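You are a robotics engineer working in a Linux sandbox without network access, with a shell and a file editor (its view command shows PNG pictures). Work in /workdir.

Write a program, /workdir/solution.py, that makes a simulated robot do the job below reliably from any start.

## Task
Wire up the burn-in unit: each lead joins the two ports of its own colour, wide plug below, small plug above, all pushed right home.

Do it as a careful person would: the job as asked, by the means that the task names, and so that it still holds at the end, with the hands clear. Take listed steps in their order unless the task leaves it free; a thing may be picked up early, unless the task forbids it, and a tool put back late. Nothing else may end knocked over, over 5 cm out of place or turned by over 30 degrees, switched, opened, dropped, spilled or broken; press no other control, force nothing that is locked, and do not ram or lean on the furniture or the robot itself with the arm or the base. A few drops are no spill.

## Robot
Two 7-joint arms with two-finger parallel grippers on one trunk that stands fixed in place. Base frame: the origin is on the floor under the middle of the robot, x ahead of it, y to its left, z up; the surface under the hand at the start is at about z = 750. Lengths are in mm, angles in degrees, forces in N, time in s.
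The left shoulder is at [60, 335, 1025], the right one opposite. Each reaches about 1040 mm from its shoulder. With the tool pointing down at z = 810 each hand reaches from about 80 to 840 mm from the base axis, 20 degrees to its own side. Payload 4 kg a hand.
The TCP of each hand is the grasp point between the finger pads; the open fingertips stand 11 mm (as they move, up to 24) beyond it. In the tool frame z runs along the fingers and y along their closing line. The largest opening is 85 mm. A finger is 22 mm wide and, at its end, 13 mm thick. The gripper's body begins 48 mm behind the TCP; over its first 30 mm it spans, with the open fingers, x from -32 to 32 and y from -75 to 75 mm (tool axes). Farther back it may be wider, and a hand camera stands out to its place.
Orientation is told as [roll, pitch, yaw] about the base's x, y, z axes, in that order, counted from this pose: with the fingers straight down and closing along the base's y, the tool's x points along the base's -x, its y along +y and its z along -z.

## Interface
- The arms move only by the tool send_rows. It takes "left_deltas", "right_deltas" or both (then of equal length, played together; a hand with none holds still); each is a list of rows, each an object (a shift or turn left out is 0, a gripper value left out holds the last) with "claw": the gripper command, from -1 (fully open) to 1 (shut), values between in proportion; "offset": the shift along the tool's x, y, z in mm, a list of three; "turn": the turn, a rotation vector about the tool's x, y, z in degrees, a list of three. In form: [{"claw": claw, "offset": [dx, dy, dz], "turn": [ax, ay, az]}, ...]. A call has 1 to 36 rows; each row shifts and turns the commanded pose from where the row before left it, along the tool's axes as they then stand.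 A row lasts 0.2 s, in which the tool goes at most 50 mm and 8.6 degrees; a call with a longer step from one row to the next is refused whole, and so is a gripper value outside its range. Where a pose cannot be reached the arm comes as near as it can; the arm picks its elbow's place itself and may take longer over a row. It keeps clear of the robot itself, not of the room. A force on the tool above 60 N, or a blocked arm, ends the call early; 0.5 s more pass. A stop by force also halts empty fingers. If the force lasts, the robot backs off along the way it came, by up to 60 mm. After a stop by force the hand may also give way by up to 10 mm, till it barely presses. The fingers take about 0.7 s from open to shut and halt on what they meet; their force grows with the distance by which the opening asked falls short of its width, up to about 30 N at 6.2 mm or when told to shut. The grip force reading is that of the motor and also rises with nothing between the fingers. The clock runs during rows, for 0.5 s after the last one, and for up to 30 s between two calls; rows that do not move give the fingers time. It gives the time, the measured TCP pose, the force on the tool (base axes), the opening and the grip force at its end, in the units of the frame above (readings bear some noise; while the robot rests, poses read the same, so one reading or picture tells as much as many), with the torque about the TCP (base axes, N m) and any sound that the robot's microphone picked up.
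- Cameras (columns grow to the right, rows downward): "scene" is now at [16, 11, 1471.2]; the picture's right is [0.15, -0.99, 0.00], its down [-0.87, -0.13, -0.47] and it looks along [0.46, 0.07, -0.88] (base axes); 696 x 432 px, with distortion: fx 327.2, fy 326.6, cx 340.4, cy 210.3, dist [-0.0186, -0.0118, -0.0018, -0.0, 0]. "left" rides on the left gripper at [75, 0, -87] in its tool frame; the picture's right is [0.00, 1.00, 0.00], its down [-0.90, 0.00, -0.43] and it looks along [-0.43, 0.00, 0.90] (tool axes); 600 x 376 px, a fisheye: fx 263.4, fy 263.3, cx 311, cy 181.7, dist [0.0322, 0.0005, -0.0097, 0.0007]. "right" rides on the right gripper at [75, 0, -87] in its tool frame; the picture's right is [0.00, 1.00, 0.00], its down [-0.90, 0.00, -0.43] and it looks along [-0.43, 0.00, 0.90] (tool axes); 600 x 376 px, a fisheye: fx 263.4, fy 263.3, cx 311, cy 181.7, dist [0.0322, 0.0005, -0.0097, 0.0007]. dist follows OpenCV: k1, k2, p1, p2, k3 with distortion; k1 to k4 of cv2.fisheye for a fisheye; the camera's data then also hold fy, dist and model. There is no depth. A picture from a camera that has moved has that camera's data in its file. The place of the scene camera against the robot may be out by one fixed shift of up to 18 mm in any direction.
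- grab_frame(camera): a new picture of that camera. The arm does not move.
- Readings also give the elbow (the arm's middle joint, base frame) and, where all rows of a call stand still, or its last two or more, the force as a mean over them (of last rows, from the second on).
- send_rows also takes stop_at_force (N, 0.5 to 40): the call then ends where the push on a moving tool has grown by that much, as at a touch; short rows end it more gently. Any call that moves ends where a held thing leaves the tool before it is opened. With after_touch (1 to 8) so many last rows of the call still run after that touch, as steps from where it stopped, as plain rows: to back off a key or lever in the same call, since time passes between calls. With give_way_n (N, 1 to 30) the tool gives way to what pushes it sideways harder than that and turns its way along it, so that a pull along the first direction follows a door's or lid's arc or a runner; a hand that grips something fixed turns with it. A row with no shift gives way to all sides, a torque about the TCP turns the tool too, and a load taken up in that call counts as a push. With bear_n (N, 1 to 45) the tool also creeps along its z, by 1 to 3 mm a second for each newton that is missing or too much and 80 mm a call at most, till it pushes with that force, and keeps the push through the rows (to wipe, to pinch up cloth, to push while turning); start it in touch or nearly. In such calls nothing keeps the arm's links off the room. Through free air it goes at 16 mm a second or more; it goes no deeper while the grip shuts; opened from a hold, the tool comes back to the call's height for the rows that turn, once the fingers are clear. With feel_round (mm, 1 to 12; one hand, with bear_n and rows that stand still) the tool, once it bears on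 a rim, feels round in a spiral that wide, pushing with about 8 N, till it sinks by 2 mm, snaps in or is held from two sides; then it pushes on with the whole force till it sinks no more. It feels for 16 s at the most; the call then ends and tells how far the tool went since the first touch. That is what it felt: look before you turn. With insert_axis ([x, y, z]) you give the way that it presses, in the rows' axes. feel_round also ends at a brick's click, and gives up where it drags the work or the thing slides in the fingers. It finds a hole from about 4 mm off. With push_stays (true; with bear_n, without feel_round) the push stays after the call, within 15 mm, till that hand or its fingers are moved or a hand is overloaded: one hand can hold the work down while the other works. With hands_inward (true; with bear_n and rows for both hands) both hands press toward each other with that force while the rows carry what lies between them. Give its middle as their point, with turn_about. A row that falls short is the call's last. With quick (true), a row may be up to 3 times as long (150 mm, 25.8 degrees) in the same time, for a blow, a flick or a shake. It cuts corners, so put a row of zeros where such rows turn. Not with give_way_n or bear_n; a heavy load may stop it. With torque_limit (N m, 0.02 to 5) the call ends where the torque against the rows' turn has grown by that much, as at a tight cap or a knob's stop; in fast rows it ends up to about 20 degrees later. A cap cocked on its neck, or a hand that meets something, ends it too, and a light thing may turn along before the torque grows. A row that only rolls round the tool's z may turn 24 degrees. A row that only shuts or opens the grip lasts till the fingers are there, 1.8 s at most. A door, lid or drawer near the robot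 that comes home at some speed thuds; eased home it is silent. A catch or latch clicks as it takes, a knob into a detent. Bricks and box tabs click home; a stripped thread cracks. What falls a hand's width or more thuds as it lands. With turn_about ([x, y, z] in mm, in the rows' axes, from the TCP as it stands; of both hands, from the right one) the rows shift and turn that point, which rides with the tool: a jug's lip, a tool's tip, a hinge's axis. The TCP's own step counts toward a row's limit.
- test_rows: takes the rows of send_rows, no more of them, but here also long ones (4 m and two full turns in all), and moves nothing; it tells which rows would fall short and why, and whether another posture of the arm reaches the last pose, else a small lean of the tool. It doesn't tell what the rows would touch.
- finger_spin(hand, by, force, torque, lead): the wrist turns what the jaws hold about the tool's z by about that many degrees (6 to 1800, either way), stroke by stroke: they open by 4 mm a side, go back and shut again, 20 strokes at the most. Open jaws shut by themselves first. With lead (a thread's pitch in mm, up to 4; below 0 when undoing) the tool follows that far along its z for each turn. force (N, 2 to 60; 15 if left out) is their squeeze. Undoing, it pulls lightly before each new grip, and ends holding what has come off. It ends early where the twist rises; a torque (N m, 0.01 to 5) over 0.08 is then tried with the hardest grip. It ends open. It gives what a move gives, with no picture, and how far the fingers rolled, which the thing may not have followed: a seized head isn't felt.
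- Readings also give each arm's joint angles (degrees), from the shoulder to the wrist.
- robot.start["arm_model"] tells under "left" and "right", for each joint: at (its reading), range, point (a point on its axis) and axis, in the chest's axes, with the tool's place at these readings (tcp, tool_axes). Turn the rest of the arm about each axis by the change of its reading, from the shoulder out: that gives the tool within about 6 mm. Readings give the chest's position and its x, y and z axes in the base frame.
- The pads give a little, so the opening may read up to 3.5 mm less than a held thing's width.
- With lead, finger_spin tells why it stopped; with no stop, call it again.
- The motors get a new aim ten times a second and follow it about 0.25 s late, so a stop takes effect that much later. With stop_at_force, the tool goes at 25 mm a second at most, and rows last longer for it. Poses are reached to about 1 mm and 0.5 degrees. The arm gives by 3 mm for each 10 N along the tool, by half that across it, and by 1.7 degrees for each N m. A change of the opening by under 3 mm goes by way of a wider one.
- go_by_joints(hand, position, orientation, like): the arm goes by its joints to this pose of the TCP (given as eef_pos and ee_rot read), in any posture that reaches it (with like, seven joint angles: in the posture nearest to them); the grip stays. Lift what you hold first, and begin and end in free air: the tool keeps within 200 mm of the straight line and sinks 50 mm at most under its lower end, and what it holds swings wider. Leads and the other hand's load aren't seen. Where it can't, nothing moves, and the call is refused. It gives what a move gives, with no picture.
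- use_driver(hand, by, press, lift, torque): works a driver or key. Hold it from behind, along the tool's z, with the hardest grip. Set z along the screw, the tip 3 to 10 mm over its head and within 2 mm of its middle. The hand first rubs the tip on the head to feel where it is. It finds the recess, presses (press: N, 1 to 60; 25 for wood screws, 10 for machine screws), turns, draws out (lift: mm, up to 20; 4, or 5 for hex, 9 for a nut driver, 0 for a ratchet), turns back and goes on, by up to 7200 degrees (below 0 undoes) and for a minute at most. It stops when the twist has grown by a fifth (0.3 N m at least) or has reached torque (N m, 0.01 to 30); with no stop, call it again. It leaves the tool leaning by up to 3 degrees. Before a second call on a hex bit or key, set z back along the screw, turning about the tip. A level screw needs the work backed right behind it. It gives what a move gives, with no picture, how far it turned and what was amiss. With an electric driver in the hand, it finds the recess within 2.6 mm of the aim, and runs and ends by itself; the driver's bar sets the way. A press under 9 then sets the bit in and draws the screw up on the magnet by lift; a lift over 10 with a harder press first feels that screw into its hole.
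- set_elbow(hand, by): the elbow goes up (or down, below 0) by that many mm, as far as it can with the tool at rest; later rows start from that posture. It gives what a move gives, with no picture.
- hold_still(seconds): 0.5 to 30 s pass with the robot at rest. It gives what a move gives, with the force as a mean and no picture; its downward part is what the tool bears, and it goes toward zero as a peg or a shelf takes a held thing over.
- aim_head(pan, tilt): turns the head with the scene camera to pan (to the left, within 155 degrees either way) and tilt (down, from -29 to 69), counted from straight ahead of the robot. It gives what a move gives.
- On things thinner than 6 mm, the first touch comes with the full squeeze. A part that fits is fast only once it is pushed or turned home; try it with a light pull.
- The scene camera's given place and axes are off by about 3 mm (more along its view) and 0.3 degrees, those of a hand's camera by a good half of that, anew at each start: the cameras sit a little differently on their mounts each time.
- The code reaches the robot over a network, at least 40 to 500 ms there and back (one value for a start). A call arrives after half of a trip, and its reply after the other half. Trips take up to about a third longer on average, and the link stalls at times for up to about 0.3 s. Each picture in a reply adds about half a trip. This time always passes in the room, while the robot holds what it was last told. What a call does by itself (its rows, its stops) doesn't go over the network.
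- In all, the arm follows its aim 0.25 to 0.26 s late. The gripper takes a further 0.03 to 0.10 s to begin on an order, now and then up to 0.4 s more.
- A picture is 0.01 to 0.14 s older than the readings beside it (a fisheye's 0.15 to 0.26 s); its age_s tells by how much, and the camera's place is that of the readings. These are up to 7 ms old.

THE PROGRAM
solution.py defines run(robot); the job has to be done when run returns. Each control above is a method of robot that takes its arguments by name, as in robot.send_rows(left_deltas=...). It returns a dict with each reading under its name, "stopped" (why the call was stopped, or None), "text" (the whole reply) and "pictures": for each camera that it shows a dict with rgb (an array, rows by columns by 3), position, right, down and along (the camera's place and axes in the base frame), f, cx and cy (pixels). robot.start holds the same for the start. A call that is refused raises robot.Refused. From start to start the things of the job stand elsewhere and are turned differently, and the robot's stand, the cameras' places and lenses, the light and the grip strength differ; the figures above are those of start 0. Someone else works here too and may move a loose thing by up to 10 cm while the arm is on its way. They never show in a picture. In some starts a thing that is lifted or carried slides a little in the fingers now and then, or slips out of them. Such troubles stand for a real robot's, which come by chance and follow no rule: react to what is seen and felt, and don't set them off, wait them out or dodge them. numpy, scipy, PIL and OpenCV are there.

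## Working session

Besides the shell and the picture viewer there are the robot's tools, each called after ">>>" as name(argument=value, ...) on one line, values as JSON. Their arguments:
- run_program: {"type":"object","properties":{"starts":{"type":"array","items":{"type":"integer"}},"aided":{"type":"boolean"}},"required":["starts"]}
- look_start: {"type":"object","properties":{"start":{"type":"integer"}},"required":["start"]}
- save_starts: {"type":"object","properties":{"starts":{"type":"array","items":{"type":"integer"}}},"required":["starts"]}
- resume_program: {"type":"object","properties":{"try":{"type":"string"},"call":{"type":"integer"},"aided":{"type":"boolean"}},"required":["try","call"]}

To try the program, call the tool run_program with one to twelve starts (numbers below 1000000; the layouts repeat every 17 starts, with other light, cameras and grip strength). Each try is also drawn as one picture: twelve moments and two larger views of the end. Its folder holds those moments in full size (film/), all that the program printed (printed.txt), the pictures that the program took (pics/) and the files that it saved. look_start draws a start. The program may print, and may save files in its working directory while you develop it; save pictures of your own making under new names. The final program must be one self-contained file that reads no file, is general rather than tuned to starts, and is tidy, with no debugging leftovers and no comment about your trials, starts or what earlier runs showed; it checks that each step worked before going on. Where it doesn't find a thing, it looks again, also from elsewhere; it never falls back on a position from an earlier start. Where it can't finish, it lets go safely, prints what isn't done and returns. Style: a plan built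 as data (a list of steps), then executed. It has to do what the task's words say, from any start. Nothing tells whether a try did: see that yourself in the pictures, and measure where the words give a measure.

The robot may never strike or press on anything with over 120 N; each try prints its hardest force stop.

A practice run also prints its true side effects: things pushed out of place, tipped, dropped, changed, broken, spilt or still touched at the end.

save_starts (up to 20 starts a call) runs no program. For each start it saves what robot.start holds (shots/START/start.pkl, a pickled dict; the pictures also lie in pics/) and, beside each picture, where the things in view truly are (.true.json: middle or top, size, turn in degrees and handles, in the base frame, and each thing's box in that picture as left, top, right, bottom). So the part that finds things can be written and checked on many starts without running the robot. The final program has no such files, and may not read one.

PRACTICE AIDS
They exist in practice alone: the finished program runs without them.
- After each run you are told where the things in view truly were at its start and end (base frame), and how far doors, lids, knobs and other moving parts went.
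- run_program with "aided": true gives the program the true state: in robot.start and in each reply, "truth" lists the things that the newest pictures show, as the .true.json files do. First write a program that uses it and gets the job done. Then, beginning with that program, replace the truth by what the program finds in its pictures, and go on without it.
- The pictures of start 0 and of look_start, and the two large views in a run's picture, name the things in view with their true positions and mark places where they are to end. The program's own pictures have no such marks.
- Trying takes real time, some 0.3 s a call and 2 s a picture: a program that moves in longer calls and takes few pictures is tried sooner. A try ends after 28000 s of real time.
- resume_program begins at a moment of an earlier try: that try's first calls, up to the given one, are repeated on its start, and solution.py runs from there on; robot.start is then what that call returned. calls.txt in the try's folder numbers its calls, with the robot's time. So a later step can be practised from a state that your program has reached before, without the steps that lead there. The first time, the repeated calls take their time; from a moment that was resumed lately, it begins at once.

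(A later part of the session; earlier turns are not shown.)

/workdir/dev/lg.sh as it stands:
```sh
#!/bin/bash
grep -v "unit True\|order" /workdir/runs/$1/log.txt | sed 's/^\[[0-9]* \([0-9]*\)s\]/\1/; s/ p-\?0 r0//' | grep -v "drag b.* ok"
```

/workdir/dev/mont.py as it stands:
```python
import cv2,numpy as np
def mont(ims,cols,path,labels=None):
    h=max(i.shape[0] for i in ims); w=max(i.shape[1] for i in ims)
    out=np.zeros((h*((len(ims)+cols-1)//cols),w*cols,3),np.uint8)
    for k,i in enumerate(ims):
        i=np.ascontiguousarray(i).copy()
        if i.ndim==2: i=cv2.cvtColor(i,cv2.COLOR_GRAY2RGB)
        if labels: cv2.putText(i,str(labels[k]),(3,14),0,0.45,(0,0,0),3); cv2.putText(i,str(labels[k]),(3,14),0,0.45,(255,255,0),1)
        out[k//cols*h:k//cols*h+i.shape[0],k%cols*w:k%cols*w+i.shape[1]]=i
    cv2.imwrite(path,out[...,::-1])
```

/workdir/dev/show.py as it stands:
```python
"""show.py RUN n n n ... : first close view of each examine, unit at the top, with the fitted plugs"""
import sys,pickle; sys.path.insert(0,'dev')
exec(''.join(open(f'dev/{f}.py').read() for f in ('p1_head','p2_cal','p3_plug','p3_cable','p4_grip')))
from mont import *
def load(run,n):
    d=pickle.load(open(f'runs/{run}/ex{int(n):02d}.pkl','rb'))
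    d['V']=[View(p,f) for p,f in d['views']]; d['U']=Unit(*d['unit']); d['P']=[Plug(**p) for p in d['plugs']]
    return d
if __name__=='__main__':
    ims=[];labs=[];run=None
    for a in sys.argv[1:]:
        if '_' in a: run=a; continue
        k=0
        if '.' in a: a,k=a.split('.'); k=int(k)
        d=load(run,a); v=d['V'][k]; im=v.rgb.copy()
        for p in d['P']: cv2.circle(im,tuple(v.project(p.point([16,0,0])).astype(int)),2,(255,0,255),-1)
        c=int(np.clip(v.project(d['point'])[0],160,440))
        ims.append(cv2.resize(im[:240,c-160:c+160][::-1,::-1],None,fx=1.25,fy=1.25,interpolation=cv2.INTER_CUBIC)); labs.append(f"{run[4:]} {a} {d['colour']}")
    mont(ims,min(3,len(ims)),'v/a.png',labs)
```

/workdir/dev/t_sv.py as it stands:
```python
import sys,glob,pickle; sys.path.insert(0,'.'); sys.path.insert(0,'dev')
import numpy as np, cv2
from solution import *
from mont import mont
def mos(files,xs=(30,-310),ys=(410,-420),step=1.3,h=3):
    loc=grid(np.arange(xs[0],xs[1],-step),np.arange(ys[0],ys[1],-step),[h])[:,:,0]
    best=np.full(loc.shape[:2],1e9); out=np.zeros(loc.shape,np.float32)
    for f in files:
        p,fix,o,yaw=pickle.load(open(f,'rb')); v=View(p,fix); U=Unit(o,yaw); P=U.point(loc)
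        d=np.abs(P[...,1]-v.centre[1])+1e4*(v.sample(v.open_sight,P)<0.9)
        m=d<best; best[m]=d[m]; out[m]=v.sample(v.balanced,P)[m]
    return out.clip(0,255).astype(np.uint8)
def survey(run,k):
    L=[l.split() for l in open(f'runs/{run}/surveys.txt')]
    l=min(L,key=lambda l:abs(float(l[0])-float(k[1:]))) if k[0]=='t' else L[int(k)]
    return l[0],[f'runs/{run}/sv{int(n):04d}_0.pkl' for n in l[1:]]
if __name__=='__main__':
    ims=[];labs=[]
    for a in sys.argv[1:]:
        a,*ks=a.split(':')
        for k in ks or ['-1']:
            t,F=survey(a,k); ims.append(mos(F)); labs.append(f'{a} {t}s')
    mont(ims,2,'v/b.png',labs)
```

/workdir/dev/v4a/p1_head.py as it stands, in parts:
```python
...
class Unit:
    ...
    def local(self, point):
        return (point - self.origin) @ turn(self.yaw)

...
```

View /workdir/v/a.png

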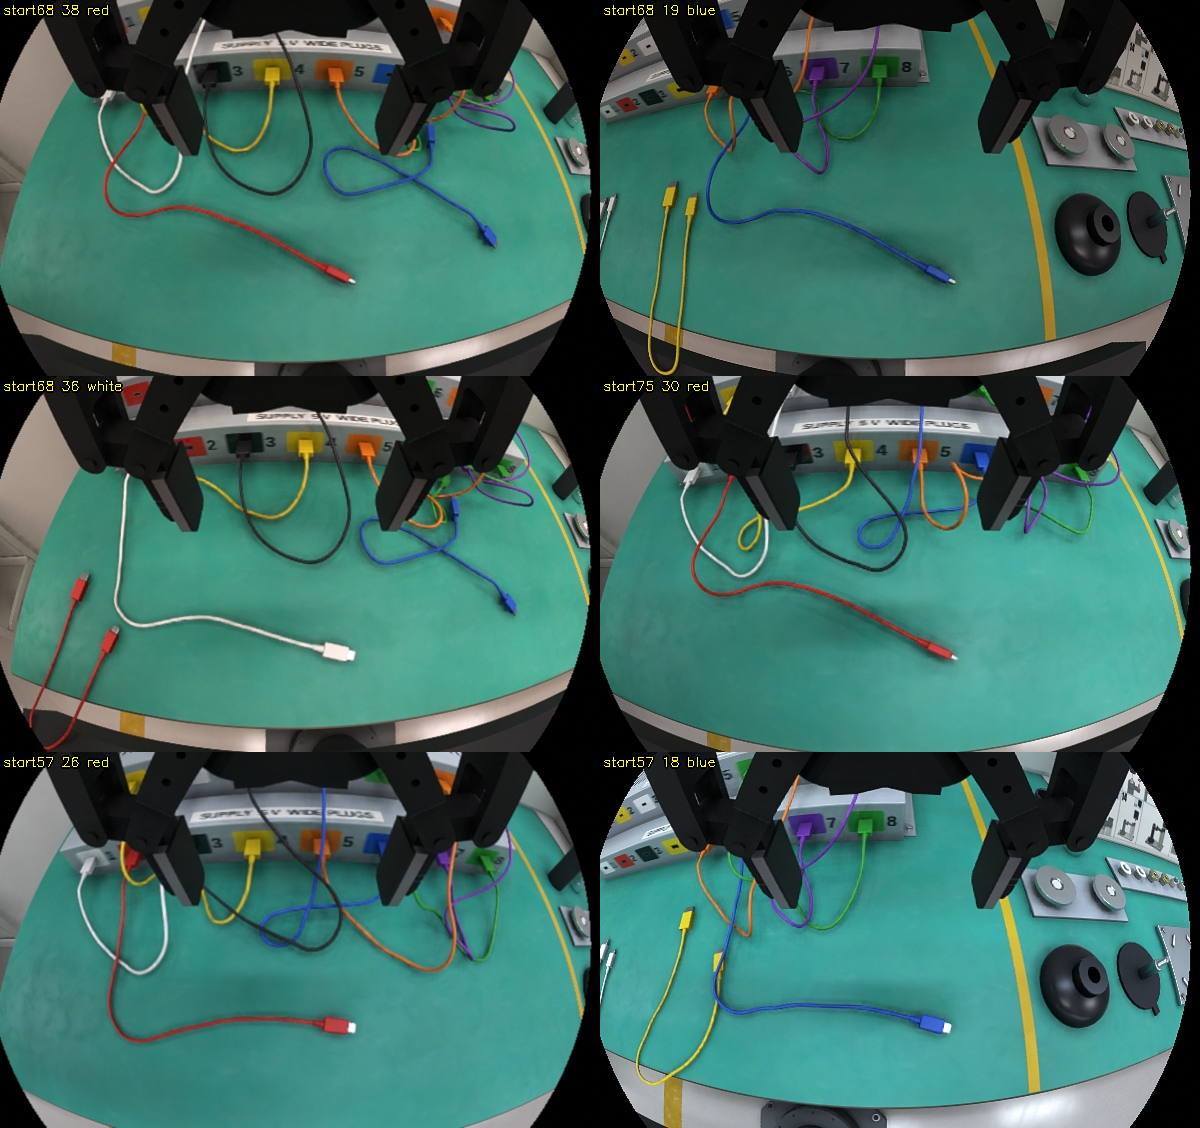

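```bash
cd /workdir; for s in 60 61 62 64; do echo == $s; dev/lg.sh 021_start$s | cut -c1-150 | sed 's/the force on the tool changed by as much as was asked; the//'; done
```

```text
== 60
187     ! l []    (-189,299,24) (-0,0,1)
426 ex8 yel w (-82,-20,4) y-27 | r drag b68 c0.0 FAIL w0.1
461 ex9 gre w (52,-346,4) y-16 NO MOVE 0 
479 ex10 gre s (42,-384,3) y-16 | r LIFT b26 c0.0 >(-105,90) h-90 C1.9 ok w2.5
564 ex11 gre w (-92,44,4) y52 | r lay b4 c0.0 >(-75,60) h-110 C0.1 ok w15.9
620 ex12 gre s (-96,68,4) y96 p12 r2 | r plug b4 z3 c0.0 ok w12.2
641     ! r []    (36,-103,113) (-1,0,-0)
641     push (2.4,2.2,-1.7)  w 12.2 (-1,0,-0) 
647     FEEL (633.9,-164.8,863.6) heard: snap w 12.2 (-9,-0,1) 
760 ex14 pur w (-169,-112,4) y-2 | r lay b4 sl-18 c0.8 >(-105,90) h-80 C0.9 ok w15.7
842 ex15 pur s (-122,108,3) y108 | r plug b4 c0.3 ok w12.4
988 ex17 ora w (-183,69,4) y-36 | r lay b4 z4 c0.2 >(-90,-300) h110 C0.4 ok w15.9
1074 ex18 ora s (-31,-197,9) y-3 p20 r-3 NO MOVE 0 1.7
1112 ex18 ora s (-31,-197,9) y-3 p20 r-3 | r SHIFT b50 z21 c0.0 >(-90,-300) h-70 C1.9 ok w2.4
1152 ex19 ora s (-72,-268,6) y-18 p4 r-8 | r plug b4 z4 c0.1 ok w13.4
1228     ! r []    (-140,-65,40) (2,0,0)
1228     SNAG (-140,-65,40) (2,0,0) w2.3
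1288 ex21 blu w (-166,-210,4) y-2 | r lay b4 c0.0 >(-225,90) h-60 C0.1 ok w15.9
1384 ex22 blu s (-224,100,6) y117 p1 r-13 | r plug b4 z3 c0.3 ok w8.9
1389     PUSH FAILED w 6.8
1397     ! r []    (-223,95,32) (-0,0,1)
1428 ex23 blu s (-235,99,6) y107 p7 r12 sc0.63 | r plug b4 z4 c0.3 ok w6.6
1434     PUSH FAILED w 6.6
1472 ex24 blu s (-244,99,6) y89 p7 r7 | r plug b4 z4 c0.0 ok w6.8
1478     PUSH FAILED w 6.8
1485     ! r []    (-243,94,29) (-1,-0,0)
1536     ! r ['heard: pop']  (-48,-106,52) (0,1,0)
1602     UNPLUG blue wide FAILED w15.8
1649 ex25 blu s (-92,195,7) y89 p2 r15 | r plug b9 z5 c0.2 FAIL w0.0
1693 ex26 blu s (-90,195,3) y87 | r plug b4 sl-12 c0.3 ok w12.6
1778 ex27 yel w (-187,-92,4) y-154 | r lay b4 c0.6 >(-210,-195) h60 C0.6 ok w16.0
1870 ex28 yel s (-195,-182,3) y-107 | l plug b4 c0.6 ok w12.6
1966 ex30 bla w (-108,63,4) y109 | l lay b4 c0.6 >(-225,-75) h70 C0.7 ok w16.2
2064 ex31 bla s (-253,-68,5) y158 p2 r-2 | r plug b4 z3 c0.3 ok w12.3
2139 ex32 whi w (-172,168,4) y-28 | l lay b13 sl-6 z4 c1.6 >(-210,15) h60 C1.6 ok w16.1
2246 ex33 whi s (-214,23,3) y-120 | l plug b4 c0.3 ok w12.9
2318 ex34 red w (-162,341,4) y1 | l lay b4 c0.0 >(-225,-45) h70 C0.0 ok w16.1
2434 ex35 red s (-212,-19,3) y-104 | l plug b4 c0.3 ok w12.0
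2478 seats pur-w(0.2,0.2) gre-w(0.5,-0.5) ora-s(1.2,4.8) pur-s(0.5,-0.2)
2492     PRESS AGAIN orange small 1.25
2495 seats pur-w(0.0,0.2) gre-w(0.0,0.0) ora-s(0.5,0.2) pur-s(0.5,-0.2)
2499 seats ora-w(0.0,-0.5) blu-w(-0.5,-0.8) blu-s(0.0,0.0) gre-s(0.0,-0.5)
2515 seats bla-w(0.8,0.0) yel-w(0.5,0.2) whi-s(-1.2,0.0) bla-s(0.2,0.5)
2520 seats whi-w(0.5,0.0) red-w(0.0,0.8) red-s(-0.2,0.5) yel-s(-1.0,0.5)
== 61
158     ! r []    (-210,-19,24) (-0,0,-0)
218     ! l []    (-185,298,24) (-0,0,1)
267     ! l []    (-246,78,24) (-1,0,1)
367     ! r []    (-174,-266,24) (0,1,-0)
454 ex9 gre w (-147,-296,4) y-9 | r lay b4 c0.0 >(-75,-0) h-90 C0.1 ok w16.2
512 ex10 gre s (-110,-11,3) y109 | r plug b4 c0.3 ok w12.2
680 ex13 pur w (-95,-125,4) y4 | r lay b4 c0.3 >(-90,105) h-80 C0.3 ok w16.1
767 ex14 pur s (-105,117,3) y102 | r plug b4 c0.3 ok w12.4
852 ex15 ora w (-170,88,4) y-3 | r lay b4 sl-18 c0.6 >(-120,-315) h80 C0.7 ok w16.0
948 ex16 ora s (-112,-311,3) y-93 | r plug b4 c0.0 ok w12.4
1020 ex17 blu w (-170,-202,6) y-5 p1 r1 | r lay b4 z3 c0.0 >(-90,180) h-80 C0.0 ok w16.0
1126 ex18 blu s (-107,197,6) y102 p1 r2 | l plug b4 z3 c0.3 ok w12.1
1152     ! l []    (34,-37,111) (-2,1,0)
1152     push (1.7,-1.7,-2.0)  w 12.1 (-2,1,0) 
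1158     FEEL (532.1,-96.2,865.7) heard: snap w 12.1 (-9,1,1) 
1210 ex19 yel w (-171,-24,4) y-6 | r lay b4 c0.0 >(-210,-195) h60 C0.0 ok w16.0
1309 ex20 yel s (-215,-198,3) y-110 | l plug b4 sl-18 c0.7 ok w12.5
1394 ex21 bla w (-165,261,6) y6 p1 r4 | l lay b4 z3 c0.0 >(-210,-120) h60 C0.0 ok w16.2
1507 ex22 bla s (-218,-120,3) y-106 p7 r-4 | l plug b4 z2 c0.3 ok w12.3
1584 ex23 whi w (-158,148,4) y-2 | l lay b4 sl-18 c0.6 >(-210,15) h60 C0.6 ok w16.1
1678 ex24 whi s (-219,12,3) y-108 | r plug b4 c0.4 ok w12.5
1754 ex25 red w (-177,355,4) y3 | l lay b4 c0.0 >(-225,-45) h70 C0.0 ok w15.9
1867 ex26 red s (-213,-18,3) y-106 | l plug b4 c0.3 ok w12.4
1910 seats pur-w(0.8,0.5) gre-w(0.8,-0.2) ora-s(0.2,0.5) pur-s(0.2,0.2)
1915 seats ora-w(0.8,0.2) blu-w(0.2,0.2) blu-s(0.8,0.2) gre-s(0.8,-0.2)
1930 seats bla-w(1.2,-0.2) yel-w(1.0,0.2) whi-s(-0.5,0.5) bla-s(0.5,-0.5)
1934 seats whi-w(0.2,0.2) red-w(0.2,0.0) red-s(0.0,0.0) yel-s(-1.2,-0.2)
== 62
294     ! l []    (-170,112,31) (-0,-0,0)
298 ex6 ora w (-79,75,4) y-21 | l drag b100 c0.0 FAIL w-1.0
366     ! l []    (-163,109,31) (-0,0,1)
369 ex8 ora w (-79,75,4) y-21 | l drag b92 c0.0 FAIL w-1.0
452 ex10 gre w (-46,-310,4) y28 | r lay b4 c0.0 >(-75,-45) h-100 C0.5 ok w16.3
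514 ex11 gre s (-63,-61,3) y75 | l plug b4 c0.0 ok w12.6
652 ex13 pur w (-129,-113,4) y-2 | r lay b4 c0.0 >(-195,-315) h60 C0.5 ok w15.9
747 ex14 pur s (-208,-312,3) y-95 p10 r-1 | l plug b4 z3 c0.0 ok w12.4
824 ex15 ora w (-79,75,4) y-21 | l lay b4 c0.0 >(-90,255) h-80 C0.0 ok w15.9
907 ex16 ora s (-105,258,3) y96 | l plug b4 c0.0 ok w12.5
987 ex17 blu w (-148,-208,4) y-0 | r lay b4 sl-36 c1.2 >(-210,-300) h60 C1.2 ok w16.2
1066 ex18 blu s (-215,-302,3) y-98 | r plug b9 c0.2 ok w12.5
1137 ex19 yel w (-168,-11,4) y4 | l lay b9 c0.2 >(-195,-210) h60 C0.3 ok w16.0
1272 ex22 yellow (-291,316,5) nothing
1272 NOT FOUND yellow small
1293     ! l ['heard: pop']  (-49,35,51) (0,-1,0)
1357     UNPLUG yellow wide FAILED w16.0
1376 ex23 yel s (-104,287,3) y97 | l plug b4 c0.0 ok w12.8
1436 ex25 black (-293,52,5) nothing
1454 ex26 bla s (-165,140,3) y-15 | l LIFT b-8 c0.0 >(-75,285) h-110 C1.7 ok w12.5
1557 ex27 bla w (-79,306,4) y70 | l lay b4 c0.0 >(-210,-120) h60 C0.0 ok w16.1
1652 ex28 bla s (-212,-138,4) y-120 p8 r-5 sc0.63 | l plug b4 z2 c0.3 ok w12.6
1724 ex29 whi w (-171,224,4) y-16 | l lay b9 sl-24 z4 c1.1 >(-195,-0) h60 C1.1 ok w16.0
1792 ex30 whi s (-219,9,9) y-120 p7 r-67 NO MOVE 0 1.7
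1832     ! l ['heard: pop']  (-49,245,52) (-0,0,-0)
1898     UNPLUG white wide FAILED w15.8
1919 ex31 whi s (-214,43,3) y-111 | l plug b4 c0.6 ok w12.5
1984 ex32 red w (-166,322,4) y-6 | l lay b4 c0.1 >(-210,-30) h60 C0.2 ok w16.1
2073 ex33 red s (-208,-30,3) y-104 | l plug b9 c0.6 ok w12.3
2113 seats pur-w(0.2,0.0) gre-w(-0.2,-0.2) ora-s(0.2,0.2) pur-s(0.2,-0.5)
2128 seats ora-w(-0.5,-0.2) blu-w(-1.0,1.5) blu-s(0.0,1.0) gre-s(-0.2,-0.2)
2131 seats bla-w(0.2,-0.2) yel-w(0.0,0.0) whi-s(-1.5,0.0) bla-s(-0.5,-0.5)
2134 seats whi-w(0.8,0.0) red-w(0.5,0.5) red-s(0.2,0.2) yel-s(-1.0,0.5)
== 64
184 ex2 red s (-128,296,6) y30 p1 r8 | l drag b138 c0.0 FAIL w0.5
330     ! l []    (-252,225,26) (0,-0,3)
373 ex6 gre w (59,-359,4) y-13 NO MOVE 0 
395 ex7 gre s (52,-398,3) y-13 | r LIFT b42 c0.3 >(-90,15) h-90 C2.3 ok w2.8
488 ex8 gre w (-64,-24,4) y99 | r lay b4 c0.0 >(-90,15) h-80 C0.2 ok w15.9
542 ex9 gre s (-115,28,6) y95 p11 r-63 sc0.64 NO MOVE 0 1.7
582     ! r ['heard: pop']  (-49,-245,51) (-0,0,0)
618     UNPLUG green wide FAILED w16.0
662 ex10 gre s (-104,5,3) y99 | r plug b4 c0.0 ok w12.5
737     ! r []    (-267,-194,24) (-1,-0,0)
848 ex13 pur w (-177,-39,4) y27 | r lay b9 sl-24 c1.1 >(-210,-300) h60 C1.5 ok w16.7
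910     ! r []    (-41,-176,55) (-1,-1,-2)
910     SNAG (-41,-176,55) (-1,-1,-2) w16.7
914     PUSH FAILED w 16.7
998 ex15 pur w (-163,-32,12) y36 p29 r3 | r lay b13 z13 c1.4 >(-90,15) h-90 C1.8 ok w16.1
1107 ex16 pur s (-91,-24,3) y82 | r plug b4 c0.0 ok w12.4
1249 ex18 ora w (-169,56,6) y19 p1 r3 | l lay b4 sl24 z3 c0.6 >(-180,-300) h70 C0.8 ok w16.1
1357 ex19 ora s (-171,-238,9) y148 p16 r6 | r plug b9 z9 c0.6 ok w12.7
1422 NOT FOUND blue wide
1446 ex21 blu s (-166,-196,3) y18 | r LIFT b26 c0.0 >(-195,-285) h90 C1.9 ok w2.5
1561 ex22 blu w (-215,-270,4) y-88 | r lay b4 c0.0 >(-210,30) h-60 C0.2 ok w15.9
1672 ex23 blu s (-200,41,3) y66 | l plug b4 c0.0 ok w12.8
1757 ex24 yel w (-171,-174,8) y178 p16 r0 | r lay b4 z5 c0.5 >(-210,-195) h70 C0.5 ok w16.0
1861 ex25 yel s (-288,-188,6) y-162 p3 r-6 | l plug b9 sl-6 z4 c1.2 ok w12.2
1953 ex26 bla w (-202,268,6) y-24 p3 r4 | l lay b4 z4 c0.0 >(-210,-135) h70 C0.1 ok w16.1
2067 ex27 bla s (-217,-134,3) y-107 | r plug b4 c0.3 ok w12.5
2152 ex28 whi w (-116,166,4) y1 | l lay b9 c0.2 >(-195,0) h60 C0.3 ok w15.8
2223 ex29 whi s (-210,5,10) y-120 p5 r-79 NO MOVE 0 1.7
2272     ! l ['heard: pop']  (-50,245,53) (0,-1,0)
2342     UNPLUG white wide FAILED w15.8
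2366 ex30 whi s (-213,42,3) y-111 | l plug b4 c0.3 ok w12.2
2448 ex31 red w (-170,329,4) y-3 | l lay b4 c0.0 >(-210,-30) h60 C0.0 ok w16.1
2569 ex32 red s (-206,-20,6) y-111 p4 r-5 | l plug b4 z4 c0.3 ok w12.3
2616 seats pur-w(0.5,0.8) gre-w(0.2,1.0) ora-s(-0.2,0.5) pur-s(0.2,0.0)
2620 seats ora-w(0.0,0.2) blu-w(0.0,1.0) blu-s(0.0,0.0) gre-s(-0.2,-0.2)
2637 seats bla-w(0.8,0.0) yel-w(0.8,0.8) whi-s(-1.2,0.0) bla-s(-0.2,0.5)
2641 seats whi-w(0.5,0.0) red-w(0.2,0.5) red-s(0.0,0.0) yel-s(-0.8,-0.2)
```

```bash
cd /workdir; for s in 72 73 76; do echo == $s; dev/lg.sh 021_start$s | cut -c1-150 | sed 's/the force on the tool changed by as much as was asked; the//'; done
```

```text
== 72
484     ! l []    (-246,109,24) (1,0,0)
541 ex10 gre w (-160,-292,4) y7 | r lay b4 c0.0 >(-90,-0) h-90 C0.1 ok w15.6
605 ex11 gre s (-120,-2,3) y100 | r plug b4 c0.3 ok w12.4
687 ex12 pur w (-161,-130,4) y9 | r lay b4 c0.2 >(-90,105) h-80 C0.4 ok w16.3
778 ex13 pur s (-103,123,3) y96 | r plug b4 c0.0 ok w12.3
873 ex14 ora w (-149,59,4) y-1 | r lay b4 c0.0 >(-150,-315) h70 C0.0 ok w15.9
972 ex15 ora s (-153,-303,5) y-83 p9 r-3 | r plug b9 z3 c0.2 ok w12.3
1055 ex16 blu w (-168,-200,4) y4 | r lay b4 sl-18 c0.6 >(-210,-300) h60 C0.6 ok w15.9
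1148 ex17 blu s (-215,-310,3) y-107 | r plug b4 c0.3 ok w12.5
1243 ex18 yel w (-206,22,4) y-8 | r lay b4 c0.0 >(-225,-180) h70 C0.0 ok w16.1
1353 ex19 yel s (-228,-174,3) y-108 | l plug b4 sl-18 c0.7 ok w12.4
1445     ! l []    (-146,211,29) (-0,0,0)
1450 ex20 bla w (-153,212,4) y-8 | l lay b4 sl12 c0.5 >(-225,-45) h60 C0.7 FAIL w-1.0
1509 ex21 bla w (-153,212,4) y-8 | l lay b4 z4 c0.2 >(-225,-45) h60 C0.3 ok w16.0
1620 ex22 bla s (-232,-48,3) y-115 | r plug b4 sl-6 c0.6 ok w12.5
1704 ex23 whi w (-158,168,4) y4 | l lay b4 c0.1 >(-210,15) h60 C0.1 ok w16.2
1814 ex24 whi s (-225,-1,3) y-118 | l plug b4 c0.4 ok w12.4
1840     ! l []    (34,103,114) (-2,-2,0)
1840     push (1.0,-2.2,-0.4)  w 12.4 (-2,-2,0) 
1845     FEEL (681.9,45.0,865.0) heard: snap w 12.4 (-9,0,1) 
1904 ex25 red w (-160,321,4) y-7 | l lay b4 c0.0 >(-225,-45) h70 C0.0 ok w15.9
2027 ex26 red s (-212,-20,3) y-105 | l plug b4 c0.3 ok w12.4
2074 seats pur-w(0.2,-1.0) gre-w(-0.2,-0.8) ora-s(0.0,-0.2) pur-s(0.0,-0.5)
2079 seats ora-w(0.8,-0.2) blu-w(1.0,-0.2) blu-s(0.8,0.2) gre-s(0.2,-0.8)
2097 seats bla-w(0.2,0.2) yel-w(0.0,0.8) whi-s(-1.8,0.2) bla-s(-0.5,0.2)
2102 seats whi-w(0.8,0.0) red-w(0.2,0.0) red-s(0.2,0.0) yel-s(-1.5,0.0)
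== 73
175 ex3 pur w (-45,-112,4) y-36 | r drag b156 c0.3 FAIL w0.0
450 ex11 gre w (-166,-287,6) y2 p1 r0 | r lay b4 z3 c0.0 >(-90,30) h-80 C0.0 ok w16.1
525 ex12 gre s (-124,22,3) y117 | r plug b4 c0.3 ok w12.3
599 ex13 pur w (-161,-111,6) y-1 p4 r0 | r lay b9 sl-18 z3 c1.3 >(-90,105) h-80 C1.4 ok w16.1
653     ! r []    (-42,-175,52) (1,0,0)
653     SNAG (-42,-175,52) (1,0,0) w16.1
658     PUSH FAILED w 16.1
670     ! r []    (-168,-109,31) (0,0,-1)
726 ex15 pur w (-159,-121,7) y-16 p4 r19 | r lay b4 z4 c0.0 >(-225,-45) h-60 C0.3 ok w17.6
811 ex16 pur s (-117,-18,3) y130 | r plug b4 c0.3 ok w12.6
880 ex17 ora w (-162,86,4) y7 | l lay b4 sl24 c0.9 >(-135,-315) h80 C1.0 ok w15.9
980 ex18 ora s (-127,-304,6) y-94 p5 r-5 | r plug b4 z3 c0.0 ok w12.4
1052 ex19 blu w (-168,-200,4) y-1 | r lay b9 z4 c0.3 >(-225,-285) h70 C0.4 ok w16.1
1136 ex20 blu s (-228,-287,5) y-107 p1 r-4 | r plug b9 z3 c0.6 ok w12.3
1226 ex21 yel w (-206,2,4) y142 | r lay b4 c0.7 >(-210,-195) h60 C0.7 ok w15.8
1325 ex22 yel s (-240,-195,5) y-168 p2 r-1 | l plug b4 z3 c0.3 ok w12.4
1405 ex23 bla w (-174,252,4) y-2 | l lay b4 c0.0 >(-210,-120) h60 C0.0 ok w15.8
1504 ex24 bla s (-221,-128,3) y-108 | r plug b4 c0.3 ok w12.3
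1579 ex25 whi w (-160,159,4) y23 | l lay b4 sl6 c0.4 >(-195,-0) h60 C0.4 ok w15.9
1659 ex26 whi s (-176,23,3) y-96 | l plug b4 c0.1 ok w12.6
1730 ex27 red w (-174,344,4) y-1 | l lay b4 c0.0 >(-195,-75) h70 C0.0 ok w16.1
1841 ex28 red s (-181,-35,3) y-96 | l plug b4 c0.0 ok w12.2
1868     ! l []    (34,244,114) (-2,0,0)
1868     push (0.7,-1.3,-0.4)  w 12.2 (-2,0,0) 
1874     FEEL (583.2,285.0,864.8) heard: snap w 12.2 (-10,0,1) 
1889 seats pur-w(0.0,-1.0) gre-w(-0.2,0.2) ora-s(-1.2,0.0) pur-s(0.0,-0.2)
1892 seats ora-w(0.5,-0.5) blu-w(-0.2,0.8) blu-s(0.8,0.2) gre-s(0.2,-0.5)
1907 seats bla-w(0.2,-0.5) yel-w(0.2,0.5) whi-s(-1.5,0.2) bla-s(-0.5,0.5)
1910 seats whi-w(0.5,0.0) red-w(0.2,0.2) red-s(0.2,0.2) yel-s(-1.2,0.0)
== 76
444 ex9 gre w (-181,-305,4) y-12 | r lay b4 c0.0 >(-90,45) h-80 C0.0 ok w16.3
519 ex10 gre s (-123,34,3) y113 | r plug b4 sl-12 c0.8 ok w12.3
590 ex11 pur w (-119,-107,4) y-0 | r lay b4 c0.2 >(-75,105) h-90 C0.2 ok w16.2
695 ex12 pur s (-85,117,3) y93 | r plug b4 c0.0 ok w12.3
771 ex13 ora w (-168,64,4) y-7 | l lay b4 c0.2 >(-75,240) h-90 C0.2 ok w15.8
867 ex14 ora s (-94,247,3) y95 | r plug b4 c0.3 ok w12.2
952 ex15 blu w (-165,-128,4) y-3 | r lay b4 c0.0 >(-225,-285) h70 C0.1 ok w16.1
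1050 ex16 blu s (-228,-289,3) y-107 | l plug b4 sl-6 c0.6 ok w12.5
1134 ex17 yel w (-168,-25,4) y10 | r lay b4 sl-12 c0.4 >(-195,-210) h60 C0.4 ok w15.8
1218     ! r []    (-198,-187,24) (-0,1,-0)
1222 ex18 yel s (-201,-198,3) y-102 | r plug b4 sl-18 c0.8 FAIL w-1.0
1250 ex19 yel s (-201,-199,3) y-102 | r plug b9 c0.7 ok w12.4
1330 ex20 bla w (-148,260,4) y3 | l lay b4 c0.0 >(-210,-120) h60 C0.0 ok w15.9
1432 ex21 bla s (-223,-125,3) y-108 sc0.64 | r plug b4 c0.3 ok w12.9
1513 ex23 whi s (-166,112,3) y-7 | l LIFT b26 c0.1 >(-195,-15) h70 C1.9 ok w2.7
1622 ex24 whi w (-199,-5,6) y-125 p2 r9 | l lay b4 z3 c0.4 >(-210,75) h60 C0.5 ok w16.6
1625     ! l []  the held thing left the tool; the commanded pose is now the (-191,7,68) (0,-0,-0)
1625     SNAG (-191,7,68) (0,-0,-0) w0.0
1684 ex25 whi w (-207,5,4) y-123 | l lay b4 c0.3 >(-210,60) h60 C0.6 ok w16.0
1769 ex26 whi s (-235,53,3) y-79 | l plug b4 c0.1 ok w12.3
1844 ex27 red w (-160,312,4) y55 | l lay b4 sl-12 c0.7 >(-210,-60) h70 C0.7 ok w16.0
1955 ex28 red s (-195,-28,3) y-101 | l plug b4 c0.3 ok w12.3
1996 seats pur-w(0.5,0.5) gre-w(0.5,-2.5) ora-s(-1.2,0.0) pur-s(0.5,-0.2)
2010     ! r []    (-18,-245,53) (-2,1,2)
2014     PRESS AGAIN green wide 0.5
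2018 seats pur-w(0.2,-0.8) gre-w(0.5,0.0) ora-s(-1.0,0.2) pur-s(0.8,-0.2)
2022 seats ora-w(0.2,-0.2) blu-w(-0.5,0.5) blu-s(-0.2,-0.2) gre-s(-0.2,-0.5)
2037 seats bla-w(1.0,-1.0) yel-w(1.0,0.5) whi-s(-1.0,-0.5) bla-s(0.2,0.0)
2041 seats whi-w(0.2,-0.2) red-w(0.0,0.0) red-s(-0.5,0.2) yel-s(-1.2,0.2)
```

```bash
cd /workdir; ls runs/020_start*/hang*; python3 - <<'E'
import sys,glob; sys.path.insert(0,'dev')
import cv2
from mont import mont
F=sorted(glob.glob('runs/020_start5[1256]/hang*.png'))[:6]
ims=[cv2.resize(cv2.imread(f)[...,::-1],None,fx=0.92,fy=0.92) for f in F]
mont(ims,2,'v/a.png',[f[9:] for f in F])
E
```

```text
runs/020_start51/hang0282.png
runs/020_start51/hang0356.png
runs/020_start51/hang0432.png
runs/020_start52/hang0224.png
runs/020_start52/hang0292.png
runs/020_start52/hang0362.png
runs/020_start55/hang0278.png
runs/020_start55/hang0341.png
runs/020_start55/hang0411.png
runs/020_start55/hang0476.png
runs/020_start56/hang0264.png
runs/020_start56/hang0341.png
runs/020_start56/hang0385.png
runs/020_start56/hang0490.png
runs/020_start58/hang0251.png
runs/020_start58/hang0326.png
runs/020_start58/hang0407.png
runs/020_start58/hang0452.png
runs/020_start58/hang0523.png
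runs/020_start59/hang0294.png
runs/020_start59/hang0366.png
runs/020_start59/hang0446.png
runs/020_start59/hang0492.png
runs/020_start59/hang0561.png
```

View /workdir/v/a.png

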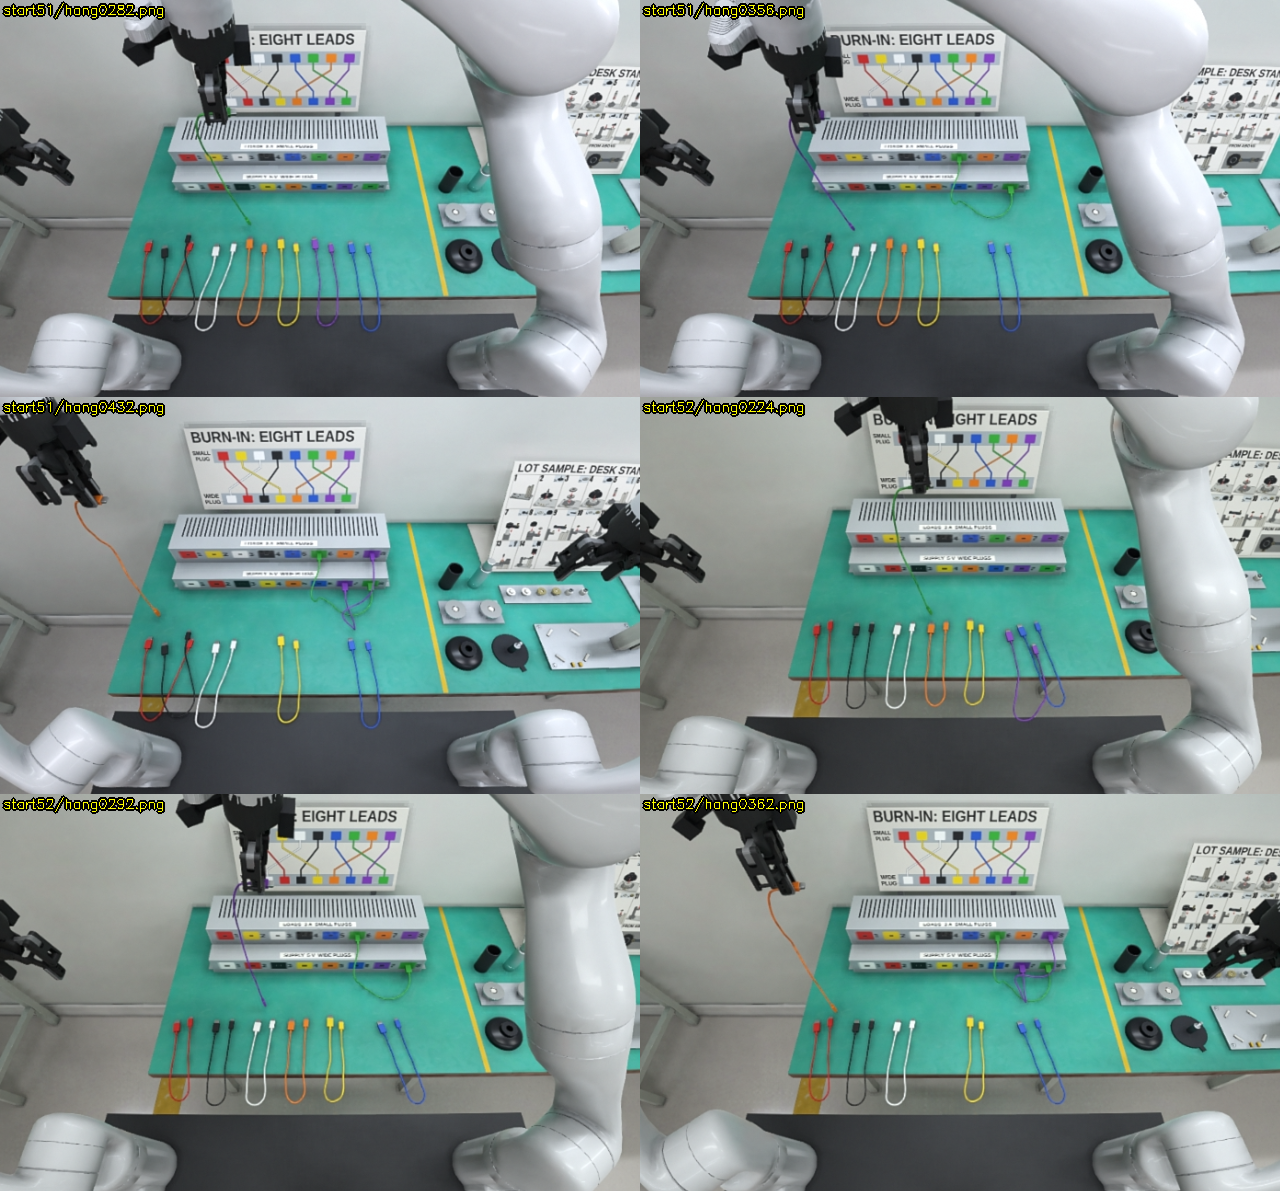

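```bash
cd /workdir; f=$(ls shots/*/pics/*scene*.true.json | head -1); echo $f; python3 - <<E
import json
d=json.load(open("$f"))
print(type(d), len(d))
L=d if isinstance(d,list) else [v for v in d.values() if isinstance(v,list)][0]
for t in L[:4]: print(t)
print([t.get('name') for t in L])
E
cat dev/x6.py | head -60
```

```text
shots/0/pics/000_scene.true.json
<class 'dict'> 2
{'name': 'red test lead', 'centre': [240.0, 340.0, 752.0], 'corners': [[167.0, 330.0, 751.0], [330.0, 316.0, 753.0], [329.0, 357.0, 754.0], [167.0, 356.0, 751.0]], 'top_z': 754.0, 'box': [194, 221, 235, 288]}
{'name': 'red wide plug', 'centre': [352.0, 356.0, 754.0], 'size': [16.0, 8.0, 33.0], 'yaw': -92.0, 'tilt': 90, 'foot_top_z': [750.0, 758.0], 'box': [216, 206, 226, 221]}
{'name': 'red small plug', 'centre': [351.0, 316.0, 753.0], 'size': [12.0, 7.0, 28.0], 'yaw': -92.0, 'tilt': 90, 'foot_top_z': [750.0, 757.0], 'box': [233, 209, 241, 222]}
{'name': 'black test lead', 'centre': [335.0, 345.0, 754.0], 'corners': [[266.0, 342.0, 756.0], [412.0, 297.0, 753.0], [425.0, 335.0, 754.0], [278.0, 388.0, 752.0]], 'top_z': 759.0, 'box': [199, 190, 251, 245]}
['red test lead', 'red wide plug', 'red small plug', 'black test lead', 'black wide plug', 'black small plug', 'white test lead', 'white wide plug', 'white small plug', 'orange test lead', 'orange wide plug', 'orange small plug', 'yellow test lead', 'yellow wide plug', 'yellow small plug', 'purple test lead']

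def _run(robot):
    job = Job(robot)
    for hand in job.hands: hand.park()
    for hand in job.hands[:1]:
        for x0, y0 in ((330.0, 300.0), (330.0, -200.0)):
            hand.travel(np.array([x0, y0, 980.0]))
            for yaw, pitch in ((0, 0), (60, 0), (-60, 0), (0, 15), (0, 30)):
                row = []
                for y in ([470, 420, 360, 300, 240, 180, 120, 60, 0] if y0 > 0 else [0, -60, -120, -200, -280, -360, -440]):
                    best = None
                    for x in range(330, 110, -15):
                        a = tool_pose(yaw, pitch)
                        rows = hand.rows([(np.array([x0, y, 900.0]), a), (np.array([x0, y, 776.0]), a), (np.array([x, y, 776.0]), a), (np.array([x, y, 885.0]), a)], 1000.0, 90.0)
                        t = robot.test_rows(left_deltas=rows)["text"]
                        if "every row is in reach" not in t: break
                        best = x
                    row.append((y, best))
                    if y in (300, 0, -360) and pitch == 0 and yaw == 0: _log(t[:400])
                _log(yaw, pitch, row)
```

```bash
cd /workdir; python3 dev/t_sv.py 021_start62:t1250 021_start64:t1400 021_start62:t1420 021_start60:t1750; cat runs/021_start62/surveys.txt | tr '\n' ';'
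```

```text
91 35 37 41 43 45 47;318 186 188 190 192 196 198;437 268 270 272 274 278 280;442 280 278 274 272 270 268;558 329 331 333 335 339 341;632 370 372 374 376 380 382;638 382 380 376 374 372 370;798 438 440 442 444 448 450;798 450 448 444 442 440 438;811 438 440 442 444 448 450;967 507 509 511 513 517 519;967 519 517 513 511 509 507;1119 571 573 577 579 581 583;1119 583 581 579 577 573 571;1272 646 644 642 640 615 628;1418 700 702 704 706 710 712;1418 712 710 706 704 702 700;1428 700 702 704 706 710 712;1534 756 758 760 762 766 768;1701 826 828 830 832 836 838;1701 838 836 832 830 828 826;1711 826 828 830 832 836 838;1814 875 877 867 879 883 885;1963 932 934 936 938 942 944;1963 944 942 938 936 934 932;1972 932 934 936 938 942 944;
```

View /workdir/v/b.png

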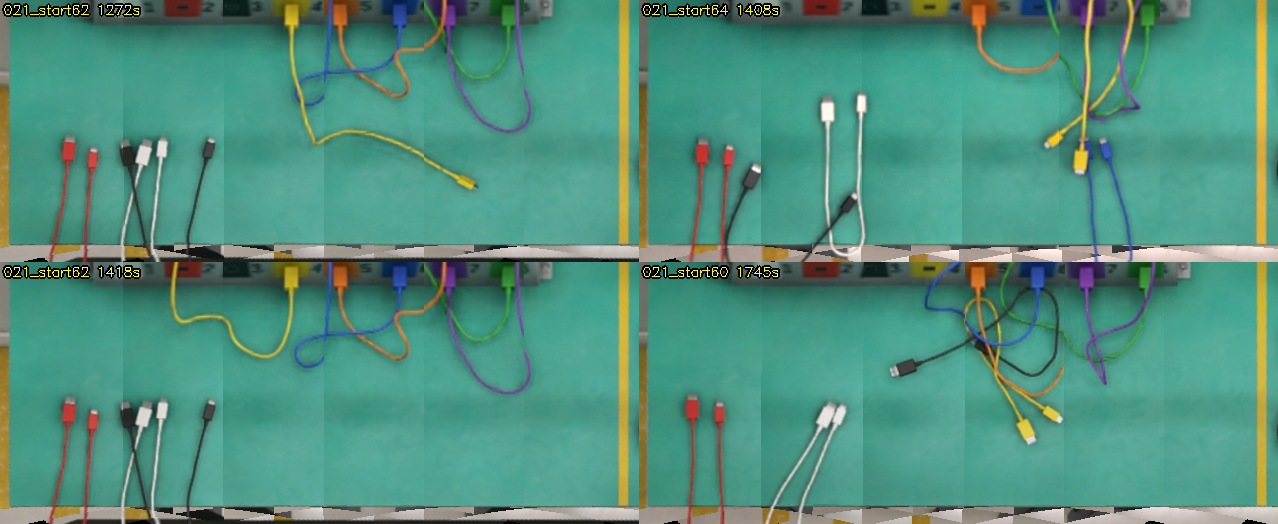

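```bash
cd /workdir; python3 - <<'E'
import sys; sys.path.insert(0,'dev')
from show import *
for run,ns in (('021_start62',(20,21,22,24,25)),('021_start65',(19,20)),('021_start68',(20,21,39,40)),('021_start63',(29,30,51,52,53,54))):
  for n in ns:
    d=load(run,n); print(run,n,d['colour'],np.round(d['U'].local(d['point'])),[(p.kind,np.round(d['U'].local(p.centre)).tolist(),round(p.yaw),round(p.pitch),round(p.roll),round(p.score,2)) for p in d['P']])
E
python3 dev/show.py 021_start62 20.2 24.2 021_start65 19.2 021_start68 20.0 39.0 021_start63 29.0
```

```text
021_start62 20 yellow [-206. -194.    5.] [('wide', [-204.0, -194.0, 5.0], -116, 9, -63, np.float64(0.8))]
021_start62 21 yellow [-273. -400.    5.] [('wide', [-270.0, -400.0, 7.0], 180, 3, 3, np.float64(0.83))]
021_start62 22 yellow [-291.  316.    5.] []
021_start62 24 black [-171.  245.    5.] [('wide', [-172.0, 245.0, 4.0], 12, 0, 0, np.float64(0.63))]
021_start62 25 black [-293.   52.    5.] []
021_start65 19 yellow [-219. -192.    5.] [('small', [-220.0, -193.0, 3.0], -107, 0, 0, np.float64(0.88))]
021_start65 20 yellow [-170.  -14.    5.] [('small', [-172.0, -15.0, 16.0], 58, 18, 33, np.float64(0.77))]
021_start68 20 blue [-225. -292.    5.] [('small', [-225.0, -293.0, 3.0], -107, 0, 0, np.float64(0.75))]
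021_start68 21 blue [ -57. -109.    5.] []
021_start68 39 red [-224.  -16.    5.] [('small', [-225.0, -18.0, 3.0], -116, 0, 0, np.float64(0.88))]
021_start68 40 red [-173.  174.    5.] []
021_start63 29 blue [-236. -300.    5.] [('small', [-237.0, -300.0, 3.0], -115, 0, 0, np.float64(0.72))]
021_start63 30 blue [ -63. -112.    5.] [('small', [-68.0, -112.0, 15.0], 18, 21, 27, np.float64(0.71))]
021_start63 51 blue [ -63. -107.    5.] [('small', [-66.0, -106.0, 12.0], -1, 13, 12, np.float64(0.7))]
021_start63 52 blue [-70. 114.   5.] []
021_start63 53 blue [-102.  -94.    5.] [('small', [-66.0, -106.0, 11.0], -1, 12, 15, np.float64(0.72))]
021_start63 54 blue [ -63. -107.    5.] [('wide', [-66.0, -106.0, 8.0], -1, 18, 11, np.float64(0.71))]
```

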